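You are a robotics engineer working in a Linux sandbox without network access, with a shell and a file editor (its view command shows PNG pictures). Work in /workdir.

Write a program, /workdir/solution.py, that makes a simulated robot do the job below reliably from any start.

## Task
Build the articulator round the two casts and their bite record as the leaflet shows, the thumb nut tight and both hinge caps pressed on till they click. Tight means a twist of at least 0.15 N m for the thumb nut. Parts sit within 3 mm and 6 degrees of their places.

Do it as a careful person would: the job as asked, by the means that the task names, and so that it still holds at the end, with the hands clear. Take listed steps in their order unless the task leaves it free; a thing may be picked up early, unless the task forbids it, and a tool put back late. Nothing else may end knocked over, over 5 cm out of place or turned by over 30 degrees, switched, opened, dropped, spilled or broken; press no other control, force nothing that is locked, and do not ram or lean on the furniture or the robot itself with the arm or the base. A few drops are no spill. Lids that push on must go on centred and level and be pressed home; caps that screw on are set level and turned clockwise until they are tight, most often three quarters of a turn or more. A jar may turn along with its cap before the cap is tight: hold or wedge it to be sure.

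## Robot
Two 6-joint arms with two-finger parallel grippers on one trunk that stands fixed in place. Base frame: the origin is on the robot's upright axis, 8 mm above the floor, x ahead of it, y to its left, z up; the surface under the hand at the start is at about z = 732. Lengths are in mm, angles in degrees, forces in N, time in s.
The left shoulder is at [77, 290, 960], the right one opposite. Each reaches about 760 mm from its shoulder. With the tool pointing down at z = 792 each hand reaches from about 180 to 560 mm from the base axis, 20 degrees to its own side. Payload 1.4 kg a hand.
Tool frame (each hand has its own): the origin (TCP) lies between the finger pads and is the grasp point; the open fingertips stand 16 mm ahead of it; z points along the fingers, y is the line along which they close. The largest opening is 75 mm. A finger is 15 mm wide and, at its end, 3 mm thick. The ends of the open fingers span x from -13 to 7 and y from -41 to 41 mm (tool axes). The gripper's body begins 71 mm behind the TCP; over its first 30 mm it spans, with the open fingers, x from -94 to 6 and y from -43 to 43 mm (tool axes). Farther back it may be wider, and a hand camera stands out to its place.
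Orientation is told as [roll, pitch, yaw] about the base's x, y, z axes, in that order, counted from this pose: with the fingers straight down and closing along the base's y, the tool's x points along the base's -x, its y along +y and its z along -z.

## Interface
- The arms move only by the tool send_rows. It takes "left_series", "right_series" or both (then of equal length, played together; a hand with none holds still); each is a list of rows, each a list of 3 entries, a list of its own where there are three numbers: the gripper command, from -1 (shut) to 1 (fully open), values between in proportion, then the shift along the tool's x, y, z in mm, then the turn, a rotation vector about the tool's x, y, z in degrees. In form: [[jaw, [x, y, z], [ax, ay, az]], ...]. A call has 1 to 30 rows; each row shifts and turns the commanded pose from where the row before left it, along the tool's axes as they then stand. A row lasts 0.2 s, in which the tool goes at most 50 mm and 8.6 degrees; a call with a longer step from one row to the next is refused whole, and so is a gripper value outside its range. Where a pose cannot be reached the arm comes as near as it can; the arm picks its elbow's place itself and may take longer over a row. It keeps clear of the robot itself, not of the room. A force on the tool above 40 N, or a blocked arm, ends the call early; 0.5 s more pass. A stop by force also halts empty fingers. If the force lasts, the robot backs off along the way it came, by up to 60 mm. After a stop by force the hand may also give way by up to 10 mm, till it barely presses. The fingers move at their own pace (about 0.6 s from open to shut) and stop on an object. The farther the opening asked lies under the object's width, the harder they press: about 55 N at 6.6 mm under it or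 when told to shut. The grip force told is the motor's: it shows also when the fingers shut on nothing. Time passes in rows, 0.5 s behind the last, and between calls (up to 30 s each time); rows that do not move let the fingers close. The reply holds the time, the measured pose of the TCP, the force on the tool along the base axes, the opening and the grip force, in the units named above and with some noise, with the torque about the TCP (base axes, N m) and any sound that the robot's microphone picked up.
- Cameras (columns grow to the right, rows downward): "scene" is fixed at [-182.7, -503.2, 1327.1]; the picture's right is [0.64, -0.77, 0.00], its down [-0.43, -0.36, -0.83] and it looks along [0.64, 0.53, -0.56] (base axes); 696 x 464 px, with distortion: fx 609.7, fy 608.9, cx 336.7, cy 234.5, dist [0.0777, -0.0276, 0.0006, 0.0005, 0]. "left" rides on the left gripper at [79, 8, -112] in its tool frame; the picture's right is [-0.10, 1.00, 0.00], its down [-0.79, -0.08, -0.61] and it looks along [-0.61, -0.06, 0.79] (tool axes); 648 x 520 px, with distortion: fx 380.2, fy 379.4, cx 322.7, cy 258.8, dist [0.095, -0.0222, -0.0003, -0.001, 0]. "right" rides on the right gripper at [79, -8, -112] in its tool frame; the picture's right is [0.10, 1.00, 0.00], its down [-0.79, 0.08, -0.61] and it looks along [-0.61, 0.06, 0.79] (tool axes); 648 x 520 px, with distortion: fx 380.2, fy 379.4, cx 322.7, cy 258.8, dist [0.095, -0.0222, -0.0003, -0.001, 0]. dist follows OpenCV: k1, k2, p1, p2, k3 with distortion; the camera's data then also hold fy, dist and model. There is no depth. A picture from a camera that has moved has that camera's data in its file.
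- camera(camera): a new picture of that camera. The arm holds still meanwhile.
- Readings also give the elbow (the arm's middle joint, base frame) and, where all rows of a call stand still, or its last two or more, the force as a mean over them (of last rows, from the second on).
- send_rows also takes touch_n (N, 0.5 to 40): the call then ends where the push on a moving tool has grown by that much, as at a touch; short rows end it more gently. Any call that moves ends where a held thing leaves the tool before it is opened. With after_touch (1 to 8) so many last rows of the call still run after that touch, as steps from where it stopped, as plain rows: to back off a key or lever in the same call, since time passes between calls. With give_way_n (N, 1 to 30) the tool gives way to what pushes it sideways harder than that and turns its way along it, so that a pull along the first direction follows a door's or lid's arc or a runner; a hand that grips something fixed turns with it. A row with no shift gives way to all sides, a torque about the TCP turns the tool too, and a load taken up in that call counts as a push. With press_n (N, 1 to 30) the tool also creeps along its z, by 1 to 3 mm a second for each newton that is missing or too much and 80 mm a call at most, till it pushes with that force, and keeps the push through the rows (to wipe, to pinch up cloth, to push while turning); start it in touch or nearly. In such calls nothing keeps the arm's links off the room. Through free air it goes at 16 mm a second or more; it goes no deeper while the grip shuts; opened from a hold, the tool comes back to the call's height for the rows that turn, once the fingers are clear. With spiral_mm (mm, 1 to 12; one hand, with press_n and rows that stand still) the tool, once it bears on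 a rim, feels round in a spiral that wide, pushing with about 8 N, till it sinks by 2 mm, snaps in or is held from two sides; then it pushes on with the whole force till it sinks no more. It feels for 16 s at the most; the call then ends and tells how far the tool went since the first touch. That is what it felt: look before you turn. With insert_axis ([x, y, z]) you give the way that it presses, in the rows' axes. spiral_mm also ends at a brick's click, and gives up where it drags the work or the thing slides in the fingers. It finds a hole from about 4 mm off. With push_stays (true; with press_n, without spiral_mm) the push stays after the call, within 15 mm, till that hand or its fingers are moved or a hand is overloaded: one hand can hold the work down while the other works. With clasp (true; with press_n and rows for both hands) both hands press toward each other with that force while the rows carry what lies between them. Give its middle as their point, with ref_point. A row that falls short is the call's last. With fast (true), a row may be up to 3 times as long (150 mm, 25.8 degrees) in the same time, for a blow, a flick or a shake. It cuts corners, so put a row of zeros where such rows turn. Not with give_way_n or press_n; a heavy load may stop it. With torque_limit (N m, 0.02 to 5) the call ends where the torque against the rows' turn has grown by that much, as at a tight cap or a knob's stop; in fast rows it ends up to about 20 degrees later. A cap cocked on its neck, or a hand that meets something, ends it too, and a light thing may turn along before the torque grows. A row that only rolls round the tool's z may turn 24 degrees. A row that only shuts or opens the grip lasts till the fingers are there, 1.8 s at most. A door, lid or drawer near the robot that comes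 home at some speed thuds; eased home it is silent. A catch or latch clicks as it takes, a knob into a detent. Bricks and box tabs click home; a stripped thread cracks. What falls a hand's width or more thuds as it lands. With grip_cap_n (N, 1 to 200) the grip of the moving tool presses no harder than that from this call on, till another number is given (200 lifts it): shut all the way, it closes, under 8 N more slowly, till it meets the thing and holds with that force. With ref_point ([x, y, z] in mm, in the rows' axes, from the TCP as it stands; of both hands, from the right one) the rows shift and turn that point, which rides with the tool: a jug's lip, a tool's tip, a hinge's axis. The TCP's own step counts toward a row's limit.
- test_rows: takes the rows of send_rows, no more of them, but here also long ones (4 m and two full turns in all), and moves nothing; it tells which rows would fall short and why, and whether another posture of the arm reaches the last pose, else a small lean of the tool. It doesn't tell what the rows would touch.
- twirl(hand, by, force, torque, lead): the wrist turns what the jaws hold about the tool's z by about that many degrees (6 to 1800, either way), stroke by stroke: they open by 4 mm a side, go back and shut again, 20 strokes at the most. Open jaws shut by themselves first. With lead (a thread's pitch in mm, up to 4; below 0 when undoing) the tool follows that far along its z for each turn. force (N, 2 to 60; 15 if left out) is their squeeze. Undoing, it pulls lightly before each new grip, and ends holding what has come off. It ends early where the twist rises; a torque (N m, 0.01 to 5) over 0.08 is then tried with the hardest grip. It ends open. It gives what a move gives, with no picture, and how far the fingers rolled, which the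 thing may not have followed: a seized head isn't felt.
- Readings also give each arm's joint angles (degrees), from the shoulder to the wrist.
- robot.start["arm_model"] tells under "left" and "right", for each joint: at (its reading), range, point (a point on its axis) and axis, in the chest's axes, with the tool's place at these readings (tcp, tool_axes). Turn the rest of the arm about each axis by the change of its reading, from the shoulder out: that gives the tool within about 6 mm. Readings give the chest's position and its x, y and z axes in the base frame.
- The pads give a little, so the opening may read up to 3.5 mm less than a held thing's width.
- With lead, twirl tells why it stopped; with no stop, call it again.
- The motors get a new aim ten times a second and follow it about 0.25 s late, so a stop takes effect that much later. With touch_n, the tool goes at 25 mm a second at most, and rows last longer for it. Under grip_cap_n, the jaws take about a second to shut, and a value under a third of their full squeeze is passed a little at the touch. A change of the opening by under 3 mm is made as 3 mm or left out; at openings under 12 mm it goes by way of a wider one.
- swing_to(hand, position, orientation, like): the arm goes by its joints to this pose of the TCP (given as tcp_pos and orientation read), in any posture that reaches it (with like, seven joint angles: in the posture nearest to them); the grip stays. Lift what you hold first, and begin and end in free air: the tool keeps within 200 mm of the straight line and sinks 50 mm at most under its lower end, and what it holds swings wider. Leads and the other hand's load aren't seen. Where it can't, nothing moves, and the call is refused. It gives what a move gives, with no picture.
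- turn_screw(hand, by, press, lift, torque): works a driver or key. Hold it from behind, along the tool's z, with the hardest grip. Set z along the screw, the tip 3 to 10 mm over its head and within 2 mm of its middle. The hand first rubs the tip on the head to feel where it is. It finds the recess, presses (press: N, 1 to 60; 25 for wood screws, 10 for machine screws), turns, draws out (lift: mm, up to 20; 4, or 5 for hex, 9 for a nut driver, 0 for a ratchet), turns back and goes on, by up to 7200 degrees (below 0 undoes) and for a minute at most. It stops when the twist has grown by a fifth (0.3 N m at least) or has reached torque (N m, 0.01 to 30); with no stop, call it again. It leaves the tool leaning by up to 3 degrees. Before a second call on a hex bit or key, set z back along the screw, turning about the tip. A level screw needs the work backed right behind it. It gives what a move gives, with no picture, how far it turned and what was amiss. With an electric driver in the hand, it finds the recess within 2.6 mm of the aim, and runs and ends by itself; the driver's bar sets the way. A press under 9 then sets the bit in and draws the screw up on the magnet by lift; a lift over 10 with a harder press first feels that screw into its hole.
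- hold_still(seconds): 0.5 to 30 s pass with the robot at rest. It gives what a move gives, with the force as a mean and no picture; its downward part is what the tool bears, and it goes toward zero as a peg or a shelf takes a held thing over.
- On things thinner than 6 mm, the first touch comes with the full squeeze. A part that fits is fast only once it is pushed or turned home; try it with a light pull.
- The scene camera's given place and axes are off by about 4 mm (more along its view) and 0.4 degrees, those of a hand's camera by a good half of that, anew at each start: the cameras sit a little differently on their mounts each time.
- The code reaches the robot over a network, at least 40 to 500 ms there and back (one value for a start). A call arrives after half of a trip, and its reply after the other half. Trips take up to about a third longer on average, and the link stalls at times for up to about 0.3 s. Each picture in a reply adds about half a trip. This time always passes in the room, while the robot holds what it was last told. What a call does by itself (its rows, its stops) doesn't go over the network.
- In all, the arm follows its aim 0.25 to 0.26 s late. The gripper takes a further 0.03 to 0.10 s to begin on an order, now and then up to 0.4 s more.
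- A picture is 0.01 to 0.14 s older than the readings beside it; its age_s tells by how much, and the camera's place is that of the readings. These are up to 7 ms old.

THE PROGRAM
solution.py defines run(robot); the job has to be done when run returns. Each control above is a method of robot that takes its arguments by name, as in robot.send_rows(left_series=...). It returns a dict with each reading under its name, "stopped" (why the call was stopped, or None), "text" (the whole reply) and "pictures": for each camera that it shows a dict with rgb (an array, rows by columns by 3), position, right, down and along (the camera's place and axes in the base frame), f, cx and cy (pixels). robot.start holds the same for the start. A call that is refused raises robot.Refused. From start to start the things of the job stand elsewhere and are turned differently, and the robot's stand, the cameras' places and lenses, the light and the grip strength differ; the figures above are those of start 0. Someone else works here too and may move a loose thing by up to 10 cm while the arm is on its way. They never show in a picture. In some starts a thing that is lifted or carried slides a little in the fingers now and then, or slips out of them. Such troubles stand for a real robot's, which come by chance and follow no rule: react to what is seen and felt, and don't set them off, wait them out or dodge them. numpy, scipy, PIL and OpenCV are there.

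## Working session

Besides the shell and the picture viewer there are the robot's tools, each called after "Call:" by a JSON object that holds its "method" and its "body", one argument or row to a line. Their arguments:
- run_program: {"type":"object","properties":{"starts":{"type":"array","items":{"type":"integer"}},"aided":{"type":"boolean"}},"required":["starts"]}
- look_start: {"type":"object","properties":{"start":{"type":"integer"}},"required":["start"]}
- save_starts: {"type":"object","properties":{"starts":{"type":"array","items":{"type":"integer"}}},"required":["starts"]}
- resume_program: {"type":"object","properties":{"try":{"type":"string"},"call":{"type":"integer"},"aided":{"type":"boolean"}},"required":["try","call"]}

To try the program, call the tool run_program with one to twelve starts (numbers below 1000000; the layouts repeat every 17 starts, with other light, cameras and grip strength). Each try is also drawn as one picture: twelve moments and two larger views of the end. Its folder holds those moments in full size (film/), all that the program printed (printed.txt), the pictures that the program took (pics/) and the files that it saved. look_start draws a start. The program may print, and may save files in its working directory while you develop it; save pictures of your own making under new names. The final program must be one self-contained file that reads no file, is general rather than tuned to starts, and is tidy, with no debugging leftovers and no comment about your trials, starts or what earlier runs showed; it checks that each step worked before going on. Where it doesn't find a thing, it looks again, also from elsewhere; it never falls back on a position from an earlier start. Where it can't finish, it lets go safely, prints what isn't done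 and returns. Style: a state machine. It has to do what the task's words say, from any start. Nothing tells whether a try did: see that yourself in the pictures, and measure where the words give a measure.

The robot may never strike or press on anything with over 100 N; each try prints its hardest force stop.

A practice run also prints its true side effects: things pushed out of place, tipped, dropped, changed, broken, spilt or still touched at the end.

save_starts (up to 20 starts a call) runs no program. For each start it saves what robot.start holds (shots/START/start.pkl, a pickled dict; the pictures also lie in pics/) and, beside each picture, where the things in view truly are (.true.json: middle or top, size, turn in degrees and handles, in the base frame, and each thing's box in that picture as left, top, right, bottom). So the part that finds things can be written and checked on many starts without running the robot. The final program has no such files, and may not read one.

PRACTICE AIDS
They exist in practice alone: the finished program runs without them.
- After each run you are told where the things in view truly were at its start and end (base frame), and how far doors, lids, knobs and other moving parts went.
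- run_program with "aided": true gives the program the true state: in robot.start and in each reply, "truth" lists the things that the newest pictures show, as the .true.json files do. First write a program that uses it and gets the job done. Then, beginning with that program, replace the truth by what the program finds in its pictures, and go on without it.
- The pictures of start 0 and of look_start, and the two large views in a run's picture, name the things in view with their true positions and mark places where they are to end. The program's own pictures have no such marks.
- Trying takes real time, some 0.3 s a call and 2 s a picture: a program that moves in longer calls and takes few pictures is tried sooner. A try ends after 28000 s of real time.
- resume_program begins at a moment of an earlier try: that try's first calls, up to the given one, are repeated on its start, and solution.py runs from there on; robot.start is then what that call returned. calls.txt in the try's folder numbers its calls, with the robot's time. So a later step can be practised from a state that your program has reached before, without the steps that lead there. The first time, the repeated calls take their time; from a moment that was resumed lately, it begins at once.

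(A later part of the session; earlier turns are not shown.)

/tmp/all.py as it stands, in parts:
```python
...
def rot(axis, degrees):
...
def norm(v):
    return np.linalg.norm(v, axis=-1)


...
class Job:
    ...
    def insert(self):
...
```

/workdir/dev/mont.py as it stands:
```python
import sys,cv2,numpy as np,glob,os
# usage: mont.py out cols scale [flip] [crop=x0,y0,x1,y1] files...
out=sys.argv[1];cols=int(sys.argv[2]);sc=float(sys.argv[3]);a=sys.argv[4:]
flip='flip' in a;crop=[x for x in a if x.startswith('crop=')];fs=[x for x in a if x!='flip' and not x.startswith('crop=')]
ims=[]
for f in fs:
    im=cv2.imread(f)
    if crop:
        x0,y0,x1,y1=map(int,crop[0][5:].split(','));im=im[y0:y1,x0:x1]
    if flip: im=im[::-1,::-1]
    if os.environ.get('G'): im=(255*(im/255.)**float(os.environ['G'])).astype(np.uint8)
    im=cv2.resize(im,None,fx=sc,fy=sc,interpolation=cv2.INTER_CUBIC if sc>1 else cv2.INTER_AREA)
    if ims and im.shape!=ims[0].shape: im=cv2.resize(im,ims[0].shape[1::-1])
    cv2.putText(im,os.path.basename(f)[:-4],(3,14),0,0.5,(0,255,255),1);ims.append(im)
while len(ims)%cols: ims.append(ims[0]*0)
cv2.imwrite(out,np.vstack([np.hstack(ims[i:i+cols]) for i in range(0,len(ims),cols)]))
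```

Call:
{"method": "run_program", "body": {
  "starts": [7001,8000,8001,8002,8003,8004,8005,8012,8013,8014,8015,8016]
}}

```text
start 7001: the program ran to its end; ended at 1455 s after 808 calls; force stops 0; side effects: none; picture: runs/065_start7001/film.png
truly, at the start (base frame, mm): incisal table middle [567.0, 344.0, 749.0], turned 81.0 degrees; mounting plate middle [508.0, 254.0, 748.0], turned -168.0 degrees; yellow lower cast middle [414.0, 311.0, 758.0], turned -122.0 degrees; bite record middle [388.0, 195.0, 744.0], turned -23.0 degrees; green upper cast middle [487.0, 171.0, 769.0], turned 6.0 degrees; fork post middle [511.0, -242.0, 805.0], turned -92.0 degrees; fork post middle [508.0, -342.0, 805.0], turned -92.0 degrees; articulator arm middle [397.0, -130.0, 744.0], turned -90.0 degrees; incisal pin middle [510.0, -294.0, 801.0], turned -92.0 degrees; hinge cap middle [371.0, -310.0, 746.0], turned 39.0 degrees; hinge cap middle [591.0, -266.0, 746.0], turned -42.0 degrees; thumb nut middle [514.0, -165.0, 745.0], turned -153.0 degrees; articulator frame middle [409.0, 42.0, 752.0], turned -91.0 degrees; disinfectant spray bottle middle [519.0, -611.0, 1021.0], turned -91.0 degrees; disinfectant spray bottle trigger middle [519.0, -580.0, 1089.0], turned to -0.0 degrees (shut 0.0, open 20.0); post stand middle [510.0, -292.0, 753.0], turned -92.0 degrees
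truly, at the end (base frame, mm): incisal table middle [347.0, 42.0, 759.0], turned 39.0 degrees; mounting plate middle [418.0, 42.0, 758.0], turned -92.0 degrees; yellow lower cast middle [418.0, 42.0, 781.0], turned -93.0 degrees; bite record middle [415.0, 41.0, 802.0], turned -92.0 degrees; green upper cast middle [417.0, 41.0, 834.0], turned -91.0 degrees; fork post middle [476.0, 95.0, 803.0], turned -91.0 degrees; fork post middle [474.0, -15.0, 803.0], turned -91.0 degrees; articulator arm middle [408.0, 41.0, 846.0], turned -91.0 degrees; incisal pin middle [347.0, 42.0, 821.0], turned -11.0 degrees; hinge cap middle [474.0, -15.0, 861.0], turned 45.0 degrees; hinge cap middle [476.0, 95.0, 861.0], turned -88.0 degrees; thumb nut middle [417.0, 41.0, 859.0], turned -148.0 degrees; disinfectant spray bottle trigger middle [519.0, -580.0, 1089.0], turned to -0.0 degrees (shut 0.0, open 20.0); disinfectant spray bottle middle [519.0, -611.0, 1021.0], turned -91.0 degrees; model tongue middle [409.0, 537.0, 760.0], turned -91.0 degrees; post stand middle [509.0, -292.0, 753.0], turned -91.0 degrees
truly, parts that move: disinfectant spray bottle trigger turns from 0 (shut) to 20 (open) degrees: -0 at the start, -0 to -0 on the way, -0 at the end
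the thumb nut stands against a twist of 0.47 N m
the left cap has clicked
the right cap has clicked

start 8000: the program ran to its end; ended at 1594 s after 813 calls; force stops 0; side effects: none; picture: runs/065_start8000/film.png
truly, at the start (base frame, mm): incisal table middle [409.0, 375.0, 751.0], turned 55.0 degrees; mounting plate middle [412.0, 283.0, 750.0], turned -72.0 degrees; yellow lower cast middle [335.0, 398.0, 760.0], turned 14.0 degrees; bite record middle [490.0, 406.0, 745.0], turned -119.0 degrees; green upper cast middle [511.0, 295.0, 770.0], turned -60.0 degrees; fork post middle [619.0, -122.0, 807.0], turned -79.0 degrees; fork post middle [639.0, -220.0, 807.0], turned -79.0 degrees; articulator arm middle [495.0, -87.0, 746.0], turned -85.0 degrees; incisal pin middle [630.0, -172.0, 802.0], turned -79.0 degrees; hinge cap middle [328.0, -54.0, 747.0], turned 97.0 degrees; hinge cap middle [356.0, -5.0, 747.0], turned 156.0 degrees; thumb nut middle [294.0, 259.0, 747.0], turned 48.0 degrees; disinfectant spray bottle middle [581.0, -513.0, 1022.0], turned -89.0 degrees; articulator frame middle [453.0, 136.0, 754.0], turned -89.0 degrees; articulator leaflet middle [704.0, 138.0, 873.0], turned -89.0 degrees
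truly, at the end (base frame, mm): incisal table middle [391.0, 135.0, 761.0], turned 7.0 degrees; mounting plate middle [462.0, 136.0, 760.0], turned -91.0 degrees; yellow lower cast middle [462.0, 136.0, 783.0], turned -92.0 degrees; bite record middle [459.0, 135.0, 804.0], turned -89.0 degrees; green upper cast middle [461.0, 136.0, 836.0], turned -89.0 degrees; fork post middle [519.0, 191.0, 805.0], turned -89.0 degrees; fork post middle [520.0, 81.0, 805.0], turned -89.0 degrees; articulator arm middle [452.0, 136.0, 848.0], turned -89.0 degrees; incisal pin middle [390.0, 134.0, 822.0], turned -37.0 degrees; hinge cap middle [520.0, 81.0, 862.0], turned 131.0 degrees; hinge cap middle [519.0, 191.0, 862.0], turned -161.0 degrees; thumb nut middle [461.0, 136.0, 861.0], turned 59.0 degrees; disinfectant spray bottle middle [581.0, -513.0, 1022.0], turned -89.0 degrees; model tongue middle [441.0, 631.0, 761.0], turned -89.0 degrees; articulator frame middle [453.0, 136.0, 754.0], turned -90.0 degrees
truly, parts that move: disinfectant spray bottle trigger turns from 0 (shut) to 20 (open) degrees: -0 at the start, -0 to -0 on the way, -0 at the end
the thumb nut stands against a twist of 0.54 N m
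the left cap has clicked
the right cap has clicked

start 8001: the program ran to its end; ended at 1495 s after 837 calls; force stops 0; side effects: none; picture: runs/065_start8001/film.png
truly, at the start (base frame, mm): incisal table middle [305.0, 273.0, 758.0], turned -4.0 degrees; mounting plate middle [374.0, 326.0, 757.0], turned -68.0 degrees; yellow lower cast middle [396.0, 421.0, 767.0], turned -178.0 degrees; bite record middle [452.0, 331.0, 753.0], turned -90.0 degrees; green upper cast middle [479.0, 506.0, 777.0], turned 119.0 degrees; fork post middle [503.0, -68.0, 814.0], turned -91.0 degrees; fork post middle [502.0, -168.0, 814.0], turned -91.0 degrees; articulator arm middle [339.0, -226.0, 753.0], turned -95.0 degrees; incisal pin middle [503.0, -120.0, 809.0], turned -91.0 degrees; hinge cap middle [339.0, -41.0, 755.0], turned -51.0 degrees; hinge cap middle [712.0, -116.0, 755.0], turned 159.0 degrees; thumb nut middle [509.0, 43.0, 754.0], turned -118.0 degrees; disinfectant spray bottle middle [532.0, -478.0, 1029.0], turned -91.0 degrees; disinfectant spray bottle trigger middle [533.0, -447.0, 1097.0], turned to -0.0 degrees (shut 0.0, open 20.0); articulator frame middle [419.0, 173.0, 761.0], turned -91.0 degrees; articulator leaflet middle [662.0, 175.0, 880.0], turned -89.0 degrees
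truly, at the end (base frame, mm): incisal table middle [357.0, 174.0, 768.0], turned -25.0 degrees; mounting plate middle [428.0, 174.0, 767.0], turned -92.0 degrees; yellow lower cast middle [427.0, 174.0, 790.0], turned -92.0 degrees; bite record middle [424.0, 172.0, 811.0], turned -91.0 degrees; green upper cast middle [427.0, 173.0, 843.0], turned -90.0 degrees; fork post middle [486.0, 228.0, 812.0], turned -91.0 degrees; fork post middle [484.0, 117.0, 812.0], turned -91.0 degrees; articulator arm middle [418.0, 173.0, 855.0], turned -91.0 degrees; incisal pin middle [358.0, 174.0, 829.0], turned -51.0 degrees; hinge cap middle [484.0, 117.0, 870.0], turned -27.0 degrees; hinge cap middle [486.0, 228.0, 870.0], turned -159.0 degrees; thumb nut middle [428.0, 173.0, 868.0], turned -39.0 degrees; disinfectant spray bottle middle [532.0, -478.0, 1029.0], turned -91.0 degrees; disinfectant spray bottle trigger middle [533.0, -447.0, 1097.0], turned to -0.0 degrees (shut 0.0, open 20.0); articulator frame middle [419.0, 173.0, 761.0], turned -91.0 degrees; post stand middle [500.0, -118.0, 762.0], turned -91.0 degrees
truly, parts that move: disinfectant spray bottle trigger turns from 0 (shut) to 20 (open) degrees: -0 at the start, -0 to -0 on the way, -0 at the end
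the thumb nut stands against a twist of 0.48 N m
the left cap has clicked
the right cap has clicked

start 8002: the program ran to its end; ended at 1482 s after 816 calls; force stops 0; side effects: none; picture: runs/065_start8002/film.png
truly, at the start (base frame, mm): incisal table middle [402.0, 303.0, 753.0], turned -173.0 degrees; mounting plate middle [459.0, 401.0, 752.0], turned 118.0 degrees; yellow lower cast middle [504.0, 500.0, 762.0], turned -90.0 degrees; bite record middle [351.0, 475.0, 748.0], turned -178.0 degrees; green upper cast middle [466.0, 275.0, 773.0], turned -2.0 degrees; fork post middle [576.0, -132.0, 809.0], turned -95.0 degrees; fork post middle [566.0, -232.0, 809.0], turned -95.0 degrees; articulator arm middle [422.0, -55.0, 748.0], turned -99.0 degrees; incisal pin middle [571.0, -184.0, 805.0], turned -95.0 degrees; hinge cap middle [360.0, -295.0, 750.0], turned -71.0 degrees; hinge cap middle [291.0, 32.0, 750.0], turned 130.0 degrees; thumb nut middle [294.0, -93.0, 749.0], turned 138.0 degrees; disinfectant spray bottle middle [527.0, -507.0, 1025.0], turned -93.0 degrees; articulator frame middle [443.0, 150.0, 756.0], turned -93.0 degrees; disinfectant spray bottle trigger middle [529.0, -476.0, 1093.0], turned to -0.0 degrees (shut 0.0, open 20.0); articulator leaflet middle [663.0, 205.0, 875.0], turned -97.0 degrees
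truly, at the end (base frame, mm): incisal table middle [381.0, 153.0, 763.0], turned -172.0 degrees; mounting plate middle [452.0, 149.0, 762.0], turned 86.0 degrees; yellow lower cast middle [452.0, 149.0, 785.0], turned -95.0 degrees; bite record middle [449.0, 148.0, 806.0], turned -93.0 degrees; green upper cast middle [451.0, 149.0, 838.0], turned -93.0 degrees; fork post middle [512.0, 200.0, 807.0], turned -93.0 degrees; fork post middle [506.0, 90.0, 807.0], turned -93.0 degrees; articulator arm middle [442.0, 149.0, 850.0], turned -93.0 degrees; incisal pin middle [381.0, 152.0, 825.0], turned -51.0 degrees; hinge cap middle [506.0, 90.0, 865.0], turned -29.0 degrees; hinge cap middle [512.0, 200.0, 865.0], turned 169.0 degrees; thumb nut middle [452.0, 149.0, 863.0], turned 143.0 degrees; disinfectant spray bottle trigger middle [529.0, -476.0, 1093.0], turned to -0.0 degrees (shut 0.0, open 20.0); disinfectant spray bottle middle [527.0, -507.0, 1025.0], turned -93.0 degrees; model tongue middle [464.0, 644.0, 764.0], turned -93.0 degrees; articulator frame middle [443.0, 149.0, 756.0], turned -93.0 degrees
truly, parts that move: disinfectant spray bottle trigger turns from 0 (shut) to 20 (open) degrees: -0 at the start, -0 to -0 on the way, -0 at the end
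the thumb nut stands against a twist of 0.55 N m
the left cap has clicked
the right cap has clicked

start 8003: the program ran to its end; ended at 1651 s after 855 calls; force stops 0; side effects: none; picture: runs/065_start8003/film.png
truly, at the start (base frame, mm): incisal table middle [339.0, 265.0, 760.0], turned -87.0 degrees; mounting plate middle [442.0, 340.0, 759.0], turned -111.0 degrees; yellow lower cast middle [337.0, 421.0, 769.0], turned -55.0 degrees; bite record middle [569.0, 382.0, 755.0], turned 108.0 degrees; green upper cast middle [561.0, 232.0, 780.0], turned -88.0 degrees; fork post middle [561.0, -168.0, 816.0], turned -81.0 degrees; fork post middle [576.0, -267.0, 816.0], turned -81.0 degrees; articulator arm middle [406.0, -96.0, 755.0], turned -75.0 degrees; incisal pin middle [570.0, -220.0, 812.0], turned -81.0 degrees; hinge cap middle [570.0, -93.0, 757.0], turned 155.0 degrees; hinge cap middle [570.0, 40.0, 757.0], turned 159.0 degrees; thumb nut middle [452.0, 213.0, 756.0], turned 98.0 degrees; articulator frame middle [455.0, 97.0, 763.0], turned -90.0 degrees; disinfectant spray bottle middle [578.0, -553.0, 1032.0], turned -90.0 degrees; articulator leaflet middle [703.0, 87.0, 882.0], turned -90.0 degrees; post stand middle [569.0, -218.0, 764.0], turned -81.0 degrees
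truly, at the end (base frame, mm): incisal table middle [393.0, 97.0, 770.0], turned -115.0 degrees; mounting plate middle [464.0, 97.0, 769.0], turned -91.0 degrees; yellow lower cast middle [463.0, 97.0, 792.0], turned -92.0 degrees; bite record middle [461.0, 97.0, 813.0], turned -91.0 degrees; green upper cast middle [463.0, 98.0, 845.0], turned -92.0 degrees; fork post middle [521.0, 152.0, 814.0], turned -90.0 degrees; fork post middle [521.0, 42.0, 814.0], turned -90.0 degrees; articulator arm middle [454.0, 98.0, 857.0], turned -91.0 degrees; incisal pin middle [393.0, 98.0, 832.0], turned -33.0 degrees; hinge cap middle [521.0, 152.0, 872.0], turned -177.0 degrees; hinge cap middle [521.0, 42.0, 872.0], turned 137.0 degrees; thumb nut middle [464.0, 98.0, 870.0], turned 82.0 degrees; disinfectant spray bottle middle [578.0, -553.0, 1032.0], turned -90.0 degrees; model tongue middle [445.0, 592.0, 771.0], turned -90.0 degrees; post stand middle [566.0, -218.0, 764.0], turned -82.0 degrees; model canine middle [471.0, 684.0, 783.0], turned -90.0 degrees
truly, parts that move: disinfectant spray bottle trigger turns from 0 (shut) to 20 (open) degrees: -0 at the start, -0 to -0 on the way, -0 at the end
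the thumb nut stands against a twist of 0.54 N m
the left cap has clicked
the right cap has clicked

start 8004: the program ran to its end; ended at 2479 s after 1093 calls; force stops 0; side effects: none; picture: runs/065_start8004/film.png
truly, at the start (base frame, mm): incisal table middle [567.0, 344.0, 759.0], turned 81.0 degrees; mounting plate middle [508.0, 254.0, 758.0], turned -168.0 degrees; yellow lower cast middle [414.0, 311.0, 768.0], turned -122.0 degrees; bite record middle [388.0, 195.0, 753.0], turned -23.0 degrees; green upper cast middle [487.0, 171.0, 778.0], turned 6.0 degrees; fork post middle [511.0, -242.0, 815.0], turned -92.0 degrees; fork post middle [508.0, -342.0, 815.0], turned -92.0 degrees; articulator arm middle [397.0, -130.0, 754.0], turned -90.0 degrees; incisal pin middle [510.0, -294.0, 810.0], turned -92.0 degrees; hinge cap middle [371.0, -310.0, 755.0], turned 39.0 degrees; hinge cap middle [591.0, -266.0, 755.0], turned -42.0 degrees; thumb nut middle [514.0, -165.0, 755.0], turned -153.0 degrees; articulator frame middle [409.0, 42.0, 762.0], turned -91.0 degrees; disinfectant spray bottle middle [519.0, -611.0, 1030.0], turned -91.0 degrees; post stand middle [510.0, -292.0, 763.0], turned -92.0 degrees; articulator leaflet middle [663.0, 19.0, 881.0], turned -91.0 degrees
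truly, at the end (base frame, mm): incisal table middle [346.0, 42.0, 769.0], turned 43.0 degrees; mounting plate middle [418.0, 41.0, 768.0], turned -92.0 degrees; yellow lower cast middle [417.0, 41.0, 791.0], turned -94.0 degrees; bite record middle [414.0, 42.0, 812.0], turned -93.0 degrees; green upper cast middle [416.0, 41.0, 844.0], turned -92.0 degrees; fork post middle [476.0, 95.0, 813.0], turned -91.0 degrees; fork post middle [474.0, -15.0, 813.0], turned -91.0 degrees; articulator arm middle [407.0, 42.0, 856.0], turned -91.0 degrees; incisal pin middle [346.0, 42.0, 830.0], turned -12.0 degrees; hinge cap middle [474.0, -15.0, 870.0], turned 107.0 degrees; hinge cap middle [476.0, 95.0, 870.0], turned -46.0 degrees; thumb nut middle [417.0, 41.0, 869.0], turned -134.0 degrees; disinfectant spray bottle middle [519.0, -611.0, 1030.0], turned -91.0 degrees; post stand middle [509.0, -292.0, 763.0], turned -92.0 degrees
truly, parts that move: disinfectant spray bottle trigger turns from 0 (shut) to 20 (open) degrees: -0 at the start, -0 to -0 on the way, -0 at the end
bring, right post: stopped: stopped in row 9 (right hand): the held thing left the tool; the commanded pose is now the measured one
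grip, right post: it is not between the fingers
verify, right post: it is not where it was put
approach, right post: it is no longer there
the thumb nut stands against a twist of 0.53 N m
the left cap has clicked
the right cap has clicked

start 8005: the program ran to its end; ended at 1722 s after 833 calls; force stops 0; side effects: none; picture: runs/065_start8005/film.png
truly, at the start (base frame, mm): incisal table middle [307.0, 358.0, 756.0], turned 162.0 degrees; mounting plate middle [321.0, 190.0, 755.0], turned 25.0 degrees; yellow lower cast middle [388.0, 330.0, 765.0], turned -93.0 degrees; bite record middle [347.0, 444.0, 751.0], turned 26.0 degrees; green upper cast middle [551.0, 383.0, 775.0], turned 150.0 degrees; fork post middle [589.0, -146.0, 812.0], turned -104.0 degrees; fork post middle [564.0, -243.0, 812.0], turned -104.0 degrees; articulator arm middle [401.0, -73.0, 751.0], turned -94.0 degrees; incisal pin middle [577.0, -197.0, 807.0], turned -104.0 degrees; hinge cap middle [304.0, -211.0, 753.0], turned -109.0 degrees; hinge cap middle [429.0, -192.0, 753.0], turned 12.0 degrees; thumb nut middle [560.0, 267.0, 752.0], turned 14.0 degrees; disinfectant spray bottle middle [538.0, -524.0, 1028.0], turned -94.0 degrees; disinfectant spray bottle trigger middle [540.0, -494.0, 1095.0], turned to -0.0 degrees (shut 0.0, open 20.0); articulator frame middle [459.0, 132.0, 759.0], turned -94.0 degrees; post stand middle [577.0, -195.0, 760.0], turned -104.0 degrees
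truly, at the end (base frame, mm): incisal table middle [397.0, 136.0, 766.0], turned 106.0 degrees; mounting plate middle [468.0, 132.0, 765.0], turned 85.0 degrees; yellow lower cast middle [467.0, 132.0, 788.0], turned -96.0 degrees; bite record middle [464.0, 131.0, 809.0], turned -95.0 degrees; green upper cast middle [467.0, 130.0, 841.0], turned -94.0 degrees; fork post middle [528.0, 182.0, 810.0], turned -94.0 degrees; fork post middle [521.0, 73.0, 810.0], turned -94.0 degrees; articulator arm middle [458.0, 131.0, 853.0], turned -94.0 degrees; incisal pin middle [397.0, 135.0, 827.0], turned -66.0 degrees; hinge cap middle [521.0, 73.0, 868.0], turned -64.0 degrees; hinge cap middle [528.0, 182.0, 868.0], turned 44.0 degrees; thumb nut middle [468.0, 130.0, 866.0], turned -176.0 degrees; disinfectant spray bottle trigger middle [540.0, -494.0, 1095.0], turned to -0.0 degrees (shut 0.0, open 20.0); disinfectant spray bottle middle [538.0, -524.0, 1028.0], turned -94.0 degrees; articulator frame middle [459.0, 132.0, 759.0], turned -94.0 degrees; post stand middle [576.0, -195.0, 760.0], turned -104.0 degrees
truly, parts that move: disinfectant spray bottle trigger turns from 0 (shut) to 20 (open) degrees: -0 at the start, -0 to -0 on the way, -0 at the end
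bring, bite record: stopped: stopped in row 8 (left hand): the held thing left the tool; the commanded pose is now the measured one
the thumb nut stands against a twist of 0.50 N m
the left cap has clicked
the right cap has clicked
insert, incisal pin: it presses the arm down

start 8012: the program ran to its end; ended at 1624 s after 820 calls; force stops 0; side effects: none; picture: runs/065_start8012/film.png
truly, at the start (base frame, mm): incisal table middle [371.0, 287.0, 749.0], turned -155.0 degrees; mounting plate middle [323.0, 181.0, 748.0], turned 80.0 degrees; yellow lower cast middle [502.0, 357.0, 757.0], turned -138.0 degrees; bite record middle [498.0, 249.0, 743.0], turned 172.0 degrees; green upper cast middle [416.0, 199.0, 768.0], turned 171.0 degrees; fork post middle [562.0, -170.0, 805.0], turned -83.0 degrees; fork post middle [574.0, -269.0, 805.0], turned -83.0 degrees; articulator arm middle [419.0, -157.0, 744.0], turned 135.0 degrees; incisal pin middle [569.0, -221.0, 800.0], turned -83.0 degrees; hinge cap middle [375.0, -316.0, 745.0], turned 83.0 degrees; hinge cap middle [458.0, -339.0, 745.0], turned -165.0 degrees; thumb nut middle [519.0, 156.0, 745.0], turned -19.0 degrees; articulator frame middle [457.0, 44.0, 752.0], turned -88.0 degrees; disinfectant spray bottle trigger middle [603.0, -570.0, 1088.0], turned to -0.0 degrees (shut 0.0, open 20.0); disinfectant spray bottle middle [604.0, -601.0, 1020.0], turned -88.0 degrees; articulator leaflet middle [698.0, 143.0, 870.0], turned -88.0 degrees
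truly, at the end (base frame, mm): incisal table middle [395.0, 41.0, 759.0], turned 169.0 degrees; mounting plate middle [466.0, 44.0, 758.0], turned 91.0 degrees; yellow lower cast middle [465.0, 44.0, 780.0], turned -90.0 degrees; bite record middle [463.0, 44.0, 802.0], turned -88.0 degrees; green upper cast middle [465.0, 45.0, 833.0], turned -88.0 degrees; fork post middle [521.0, 102.0, 803.0], turned -87.0 degrees; fork post middle [525.0, -8.0, 803.0], turned -88.0 degrees; articulator arm middle [456.0, 44.0, 846.0], turned -88.0 degrees; incisal pin middle [395.0, 41.0, 820.0], turned -14.0 degrees; hinge cap middle [525.0, -8.0, 860.0], turned 157.0 degrees; hinge cap middle [521.0, 102.0, 860.0], turned -123.0 degrees; thumb nut middle [465.0, 45.0, 859.0], turned 119.0 degrees; model molar middle [348.0, 627.0, 767.0], turned -88.0 degrees; disinfectant spray bottle trigger middle [603.0, -570.0, 1088.0], turned to -0.0 degrees (shut 0.0, open 20.0); model incisor middle [400.0, 629.0, 770.0], turned -88.0 degrees; disinfectant spray bottle middle [604.0, -601.0, 1020.0], turned -88.0 degrees
truly, parts that move: disinfectant spray bottle trigger turns from 0 (shut) to 20 (open) degrees: -0 at the start, -0 to -0 on the way, -0 at the end
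the thumb nut stands against a twist of 0.49 N m
the left cap has clicked
the right cap has clicked

start 8013: the program ran to its end; ended at 1578 s after 880 calls; force stops 0; side effects: none; picture: runs/065_start8013/film.png
truly, at the start (base frame, mm): incisal table middle [397.0, 318.0, 756.0], turned 95.0 degrees; mounting plate middle [310.0, 147.0, 755.0], turned -172.0 degrees; yellow lower cast middle [481.0, 201.0, 765.0], turned 135.0 degrees; bite record middle [291.0, 63.0, 750.0], turned 100.0 degrees; green upper cast middle [582.0, 293.0, 775.0], turned -25.0 degrees; fork post middle [538.0, -212.0, 812.0], turned -91.0 degrees; fork post middle [536.0, -312.0, 812.0], turned -91.0 degrees; articulator arm middle [401.0, -176.0, 751.0], turned -109.0 degrees; incisal pin middle [538.0, -264.0, 807.0], turned -91.0 degrees; hinge cap middle [683.0, -315.0, 752.0], turned 109.0 degrees; hinge cap middle [662.0, -397.0, 752.0], turned -138.0 degrees; thumb nut middle [309.0, -40.0, 752.0], turned 18.0 degrees; articulator frame middle [430.0, 2.0, 759.0], turned -90.0 degrees; disinfectant spray bottle middle [547.0, -648.0, 1027.0], turned -90.0 degrees; disinfectant spray bottle trigger middle [548.0, -618.0, 1095.0], turned to -0.0 degrees (shut 0.0, open 20.0); articulator leaflet middle [681.0, 1.0, 878.0], turned -90.0 degrees
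truly, at the end (base frame, mm): incisal table middle [368.0, 2.0, 766.0], turned 41.0 degrees; mounting plate middle [439.0, 2.0, 765.0], turned -91.0 degrees; yellow lower cast middle [439.0, 2.0, 788.0], turned -93.0 degrees; bite record middle [436.0, 3.0, 809.0], turned -91.0 degrees; green upper cast middle [438.0, 3.0, 841.0], turned -89.0 degrees; fork post middle [497.0, 57.0, 810.0], turned -90.0 degrees; fork post middle [496.0, -53.0, 810.0], turned -90.0 degrees; articulator arm middle [429.0, 2.0, 853.0], turned -90.0 degrees; incisal pin middle [368.0, 2.0, 827.0], turned -12.0 degrees; hinge cap middle [497.0, 57.0, 868.0], turned 142.0 degrees; hinge cap middle [496.0, -53.0, 868.0], turned -110.0 degrees; thumb nut middle [438.0, 3.0, 866.0], turned -10.0 degrees; model tongue middle [425.0, 498.0, 766.0], turned -90.0 degrees; model molar middle [348.0, 590.0, 774.0], turned -90.0 degrees; disinfectant spray bottle trigger middle [548.0, -618.0, 1095.0], turned to -0.0 degrees (shut 0.0, open 20.0); disinfectant spray bottle middle [547.0, -648.0, 1027.0], turned -90.0 degrees
truly, parts that move: disinfectant spray bottle trigger turns from 0 (shut) to 20 (open) degrees: -0 at the start, -0 to -0 on the way, -0 at the end
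the thumb nut stands against a twist of 0.45 N m
the left cap has clicked
the right cap has clicked

start 8014: the program ran to its end; ended at 1700 s after 920 calls; force stops 0; side effects: none; picture: runs/065_start8014/film.png
truly, at the start (base frame, mm): incisal table middle [379.0, 191.0, 752.0], turned 39.0 degrees; mounting plate middle [544.0, 230.0, 751.0], turned -95.0 degrees; yellow lower cast middle [305.0, 43.0, 761.0], turned -20.0 degrees; bite record middle [394.0, 385.0, 746.0], turned -10.0 degrees; green upper cast middle [614.0, 363.0, 771.0], turned 77.0 degrees; fork post middle [573.0, -145.0, 808.0], turned -95.0 degrees; fork post middle [565.0, -244.0, 808.0], turned -95.0 degrees; articulator arm middle [436.0, -128.0, 747.0], turned -86.0 degrees; incisal pin middle [570.0, -197.0, 803.0], turned -95.0 degrees; hinge cap middle [456.0, -237.0, 748.0], turned 74.0 degrees; hinge cap middle [696.0, -256.0, 748.0], turned -37.0 degrees; thumb nut middle [339.0, 246.0, 748.0], turned -135.0 degrees; articulator frame middle [450.0, 63.0, 755.0], turned -86.0 degrees; disinfectant spray bottle middle [613.0, -578.0, 1023.0], turned -86.0 degrees; disinfectant spray bottle trigger middle [611.0, -547.0, 1091.0], turned to -0.0 degrees (shut 0.0, open 20.0); articulator leaflet middle [700.0, 79.0, 873.0], turned -86.0 degrees
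truly, at the end (base frame, mm): incisal table middle [388.0, 59.0, 762.0], turned 18.0 degrees; mounting plate middle [459.0, 64.0, 761.0], turned -87.0 degrees; yellow lower cast middle [458.0, 64.0, 784.0], turned -89.0 degrees; bite record middle [456.0, 63.0, 805.0], turned -88.0 degrees; green upper cast middle [458.0, 63.0, 837.0], turned -87.0 degrees; fork post middle [513.0, 122.0, 806.0], turned -86.0 degrees; fork post middle [520.0, 12.0, 806.0], turned -86.0 degrees; articulator arm middle [449.0, 63.0, 849.0], turned -86.0 degrees; incisal pin middle [388.0, 58.0, 823.0], turned -27.0 degrees; hinge cap middle [520.0, 12.0, 863.0], turned 95.0 degrees; hinge cap middle [513.0, 122.0, 863.0], turned -23.0 degrees; thumb nut middle [458.0, 63.0, 862.0], turned -172.0 degrees; disinfectant spray bottle trigger middle [611.0, -547.0, 1091.0], turned to -0.0 degrees (shut 0.0, open 20.0); disinfectant spray bottle middle [613.0, -578.0, 1023.0], turned -86.0 degrees; model premolar middle [483.0, 654.0, 771.0], turned -86.0 degrees; tooth stand middle [403.0, 677.0, 756.0], turned -86.0 degrees
truly, parts that move: disinfectant spray bottle trigger turns from 0 (shut) to 20 (open) degrees: -0 at the start, -0 to -0 on the way, -0 at the end
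the thumb nut stands against a twist of 0.48 N m
the left cap has clicked
the right cap has clicked

start 8015: the program ran to its end; ended at 1713 s after 877 calls; force stops 0; side effects: none; picture: runs/065_start8015/film.png
truly, at the start (base frame, mm): incisal table middle [398.0, 266.0, 755.0], turned 53.0 degrees; mounting plate middle [397.0, 349.0, 754.0], turned 108.0 degrees; yellow lower cast middle [338.0, 187.0, 764.0], turned -36.0 degrees; bite record middle [525.0, 318.0, 750.0], turned 69.0 degrees; green upper cast middle [543.0, 157.0, 775.0], turned -101.0 degrees; fork post middle [591.0, -234.0, 811.0], turned -107.0 degrees; fork post middle [562.0, -329.0, 811.0], turned -107.0 degrees; articulator arm middle [375.0, -198.0, 750.0], turned -61.0 degrees; incisal pin middle [577.0, -283.0, 807.0], turned -107.0 degrees; hinge cap middle [517.0, -425.0, 752.0], turned -4.0 degrees; hinge cap middle [503.0, -286.0, 752.0], turned -94.0 degrees; thumb nut middle [525.0, -85.0, 751.0], turned 85.0 degrees; post stand middle [576.0, -281.0, 759.0], turned -107.0 degrees; articulator frame middle [471.0, 34.0, 758.0], turned -94.0 degrees
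truly, at the end (base frame, mm): incisal table middle [409.0, 38.0, 765.0], turned 21.0 degrees; mounting plate middle [480.0, 33.0, 764.0], turned 85.0 degrees; yellow lower cast middle [480.0, 33.0, 787.0], turned -96.0 degrees; bite record middle [477.0, 34.0, 808.0], turned -97.0 degrees; green upper cast middle [479.0, 34.0, 840.0], turned -94.0 degrees; fork post middle [541.0, 84.0, 809.0], turned -94.0 degrees; fork post middle [533.0, -25.0, 809.0], turned -94.0 degrees; articulator arm middle [470.0, 35.0, 852.0], turned -94.0 degrees; incisal pin middle [409.0, 39.0, 827.0], turned -44.0 degrees; hinge cap middle [533.0, -25.0, 867.0], turned 104.0 degrees; hinge cap middle [541.0, 84.0, 867.0], turned -59.0 degrees; thumb nut middle [480.0, 34.0, 865.0], turned 88.0 degrees; disinfectant spray bottle trigger middle [548.0, -592.0, 1095.0], turned to -0.0 degrees (shut 0.0, open 20.0); disinfectant spray bottle middle [546.0, -623.0, 1027.0], turned -94.0 degrees; post stand middle [574.0, -281.0, 759.0], turned -107.0 degrees
truly, parts that move: disinfectant spray bottle trigger turns from 0 (shut) to 20 (open) degrees: -0 at the start, -0 to -0 on the way, -0 at the end
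the thumb nut stands against a twist of 0.50 N m
the left cap has clicked
the right cap has clicked

start 8016: the program ran to its end; ended at 1614 s after 850 calls; force stops 0; side effects: none; picture: runs/065_start8016/film.png
truly, at the start (base frame, mm): incisal table middle [262.0, -23.0, 744.0], turned -163.0 degrees; mounting plate middle [280.0, 218.0, 743.0], turned -80.0 degrees; yellow lower cast middle [355.0, 312.0, 753.0], turned 24.0 degrees; bite record middle [453.0, 382.0, 739.0], turned 68.0 degrees; green upper cast middle [481.0, 229.0, 763.0], turned -107.0 degrees; fork post middle [510.0, -153.0, 800.0], turned -89.0 degrees; fork post middle [512.0, -253.0, 800.0], turned -89.0 degrees; articulator arm middle [384.0, -87.0, 739.0], turned -89.0 degrees; incisal pin middle [512.0, -205.0, 795.0], turned -89.0 degrees; hinge cap middle [428.0, -190.0, 741.0], turned 178.0 degrees; hinge cap middle [595.0, -211.0, 741.0], turned 22.0 degrees; thumb nut middle [520.0, -78.0, 740.0], turned -18.0 degrees; articulator frame middle [410.0, 91.0, 747.0], turned -91.0 degrees; post stand middle [511.0, -203.0, 748.0], turned -89.0 degrees; articulator leaflet middle [667.0, 212.0, 866.0], turned -91.0 degrees
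truly, at the end (base frame, mm): incisal table middle [348.0, 91.0, 754.0], turned -145.0 degrees; mounting plate middle [419.0, 91.0, 753.0], turned -92.0 degrees; yellow lower cast middle [418.0, 91.0, 776.0], turned -93.0 degrees; bite record middle [416.0, 90.0, 797.0], turned -94.0 degrees; green upper cast middle [418.0, 90.0, 829.0], turned -92.0 degrees; fork post middle [477.0, 145.0, 798.0], turned -91.0 degrees; fork post middle [475.0, 34.0, 798.0], turned -91.0 degrees; articulator arm middle [409.0, 90.0, 841.0], turned -91.0 degrees; incisal pin middle [348.0, 90.0, 815.0], turned -32.0 degrees; hinge cap middle [477.0, 145.0, 856.0], turned -158.0 degrees; hinge cap middle [475.0, 34.0, 856.0], turned 34.0 degrees; thumb nut middle [418.0, 90.0, 854.0], turned -16.0 degrees; disinfectant spray bottle trigger middle [522.0, -531.0, 1083.0], turned to -0.0 degrees (shut 0.0, open 20.0); disinfectant spray bottle middle [522.0, -561.0, 1016.0], turned -91.0 degrees; model tongue middle [409.0, 586.0, 754.0], turned -91.0 degrees; post stand middle [510.0, -203.0, 748.0], turned -90.0 degrees
truly, parts that move: disinfectant spray bottle trigger turns from 0 (shut) to 20 (open) degrees: -0 at the start, -0 to -0 on the way, -0 at the end
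the thumb nut stands against a twist of 0.55 N m
the left cap has clicked
the right cap has clicked
```

```bash
cd /workdir
sed -n 195,213p src/c_parts.py; cat > /tmp/meas.py <<'E'
import sys; sys.path.insert(0,'/workdir')
import numpy as np, solution as s
# frame; table, plate, lower, record, upper, Lpost, Rpost, arm, nut, Lcap, Rcap, pin
D={
7001:"409 42 752 -91|347 42 759|418 42 758 -92|418 42 781 -93|415 41 802 -92|417 41 834 -91|476 95 803 -91|474 -15 803 -91|408 41 846 -91|417 41 859|476 95 861|474 -15 861|347 42 821",
8000:"453 136 754 -89.5|391 135 761|462 136 760 -91|462 136 783 -92|459 135 804 -89|461 136 836 -89|519 191 805 -89|520 81 805 -89|452 136 848 -89|461 136 861|519 191 862|520 81 862|390 134 822",
8001:"419 173 761 -91|357 174 768|428 174 767 -92|427 174 790 -92|424 172 811 -91|427 173 843 -90|486 228 812 -91|484 117 812 -91|418 173 855 -91|428 173 868|486 228 870|484 117 870|358 174 829",
8002:"443 149 756 -93|381 153 763|452 149 762 86|452 149 785 -95|449 148 806 -93|451 149 838 -93|512 200 807 -93|506 90 807 -93|442 149 850 -93|452 149 863|512 200 865|506 90 865|381 152 825",
8003:"455 97 763 -90|393 97 770|464 97 769 -91|463 97 792 -92|461 97 813 -91|463 98 845 -92|521 152 814 -90|521 42 814 -90|454 98 857 -91|464 98 870|521 152 872|521 42 872|393 98 832",
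8004:"409 42 762 -91|346 42 769|418 41 768 -92|417 41 791 -94|414 42 812 -93|416 41 844 -92|476 95 813 -91|474 -15 813 -91|407 42 856 -91|417 41 869|476 95 870|474 -15 870|346 42 830",
8005:"459 132 759 -94|397 136 766|468 132 765 85|467 132 788 -96|464 131 809 -95|467 130 841 -94|528 182 810 -94|521 73 810 -94|458 131 853 -94|468 130 866|528 182 868|521 73 868|397 135 827",
8012:"457 44 752 -88|395 41 759|466 44 758 91|465 44 780 -90|463 44 802 -88|465 45 833 -88|521 102 803 -87|525 -8 803 -88|456 44 846 -88|465 45 859|521 102 860|525 -8 860|395 41 820",
8013:"430 2 759 -90|368 2 766|439 2 765 -91|439 2 788 -93|436 3 809 -91|438 3 841 -89|497 57 810 -90|496 -53 810 -90|429 2 853 -90|438 3 866|497 57 868|496 -53 868|368 2 827",
8014:"450 63 755 -86|388 59 762|459 64 761 -87|458 64 784 -89|456 63 805 -88|458 63 837 -87|513 122 806 -86|520 12 806 -86|449 63 849 -86|458 63 862|513 122 863|520 12 863|388 58 823",
8015:"471 34 758 -94|409 38 765|480 33 764 85|480 33 787 -96|477 34 808 -97|479 34 840 -94|541 84 809 -94|533 -25 809 -94|470 35 852 -94|480 34 865|541 84 867|533 -25 867|409 39 827",
8016:"410 91 747 -91|348 91 754|419 91 753 -92|418 91 776 -93|416 90 797 -94|418 90 829 -92|477 145 798 -91|475 34 798 -91|409 90 841 -91|418 90 854|477 145 856|475 34 856|348 90 815"}
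np.set_printoptions(precision=1,suppress=True,linewidth=170)
R=[];Y=[]
for k,v in D.items():
    f,*p=[np.array(x.split(),float) for x in v.split('|')]
    R.append([s.rot('z',-(f[3]+90))@(q[:3]-f[:3]) for q in p])
    Y.append([((q[3]-f[3]+90)%180-90 if i in(1,5,6) else (q[3]-f[3]+180)%360-180) if len(q)>3 else 0 for i,q in enumerate(p)])
R=np.array(R);Y=np.array(Y)
names=[x[0] for x in s.STEPS];print(names)
def mid(kind): c=np.vstack(kind.shape.corners); return (c.min(0)+c.max(0))/2
nom=np.array([np.array(x[2][:3])+mid(x[1])-mid(s.FRAME) for x in s.STEPS])
for n,a,b in zip(names,nom,np.median(R,0)): print(n,a,b)
ref=np.median(R,0); ref[:,1]=nom[:,1]
for k,r,y in zip(D,R,Y): d=np.linalg.norm(r-ref,axis=1); print(k,'max mm %.1f'%d.max(),names[d.argmax()],'max deg',abs(y).max())
E
dev/py /tmp/meas.py; for n in 7001 8000 8001 8002 8003 8004 8005 8012 8013 8014 8015 8016; do ls runs/065_start$n/pics/*.png | sort -t/ -k4 -n | tail -1; done > /tmp/last.txt; python3 dev/mont.py /tmp/m.png 4 0.62 flip $(cat /tmp/last.txt)
```

```text
# The leaflet's steps: each part's name and kind, its seat on the frame, and what it goes onto.
STEPS = (
    ("incisal table", INCISAL_TABLE, (-62.8, 0, 10.3), "frame"),
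    ("mounting plate", PLATE, (8.8, 0, 10), "frame"),
    ("lower cast", LOWER_CAST, (8.5, 0, 22), "mounting plate"),
    ("bite record", RECORD, (6, 0, 58.5), "lower cast"),
    ("upper cast", UPPER_CAST, (8.5, 0, 65.5), "bite record"),
    ("left post", POST, (66, 55, 8), "frame"),
    ("right post", POST, (66, -55, 8), "frame"),
    ("arm", ARM, (-1, 0, 102), "upper cast"),
    ("thumb nut", NUT, (9, 0, 114), "upper cast"),
    ("left cap", CAP, (66, 55, 115.3), "left post"),
    ("right cap", CAP, (66, -55, 115.3), "right post"),
    ("incisal pin", PIN, (-62.3, 0, 26), "arm"),
)
FRONT_TEETH = (-14, 0, 66)
IN_STAND = {"left post": (0, 50, 10), "right post": (0, -50, 10), "incisal pin": (0, 0, 5)}


['incisal table', 'mounting plate', 'lower cast', 'bite record', 'upper cast', 'left post', 'right post', 'arm', 'thumb nut', 'left cap', 'right cap', 'incisal pin']
incisal table [-62.8   0.    5.7] [-62.   -0.3   7. ]
mounting plate [8.8 0.  4.4] [9.  0.1 6. ]
lower cast [ 8.5  0.  25.9] [ 8.   0.1 29. ]
bite record [ 6.1  0.  48.4] [ 6.  -0.5 50. ]
upper cast [ 8.5  0.  79.7] [ 8.  0. 82.]
left post [66.  55.  48.4] [66.1 54.7 51. ]
right post [ 66.  -55.   48.4] [ 66.  -55.3  51. ]
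arm [-1.1  0.  92.5] [-1. -0. 94.]
thumb nut [  9.    0.  105.1] [  8.   0. 107.]
left cap [ 66.   55.  107.2] [ 66.1  54.7 109. ]
right cap [ 66.  -55.  107.2] [ 66.  -55.3 109. ]
incisal pin [-62.3   0.   67.4] [-62.1  -0.7  68. ]
7001 max mm 1.5 incisal pin max deg 2.0
8000 max mm 1.7 incisal pin max deg 2.5
8001 max mm 1.3 bite record max deg 1.0
8002 max mm 1.1 thumb nut max deg 2.0
8003 max mm 1.4 incisal pin max deg 2.0
8004 max mm 1.5 incisal table max deg 3.0
8005 max mm 1.8 thumb nut max deg 2.0
8012 max mm 1.2 left cap max deg 2.0
8013 max mm 1.0 thumb nut max deg 3.0
8014 max mm 1.4 left cap max deg 3.0
8015 max mm 1.2 incisal pin max deg 3.0
8016 max mm 2.1 incisal pin max deg 3.0
```

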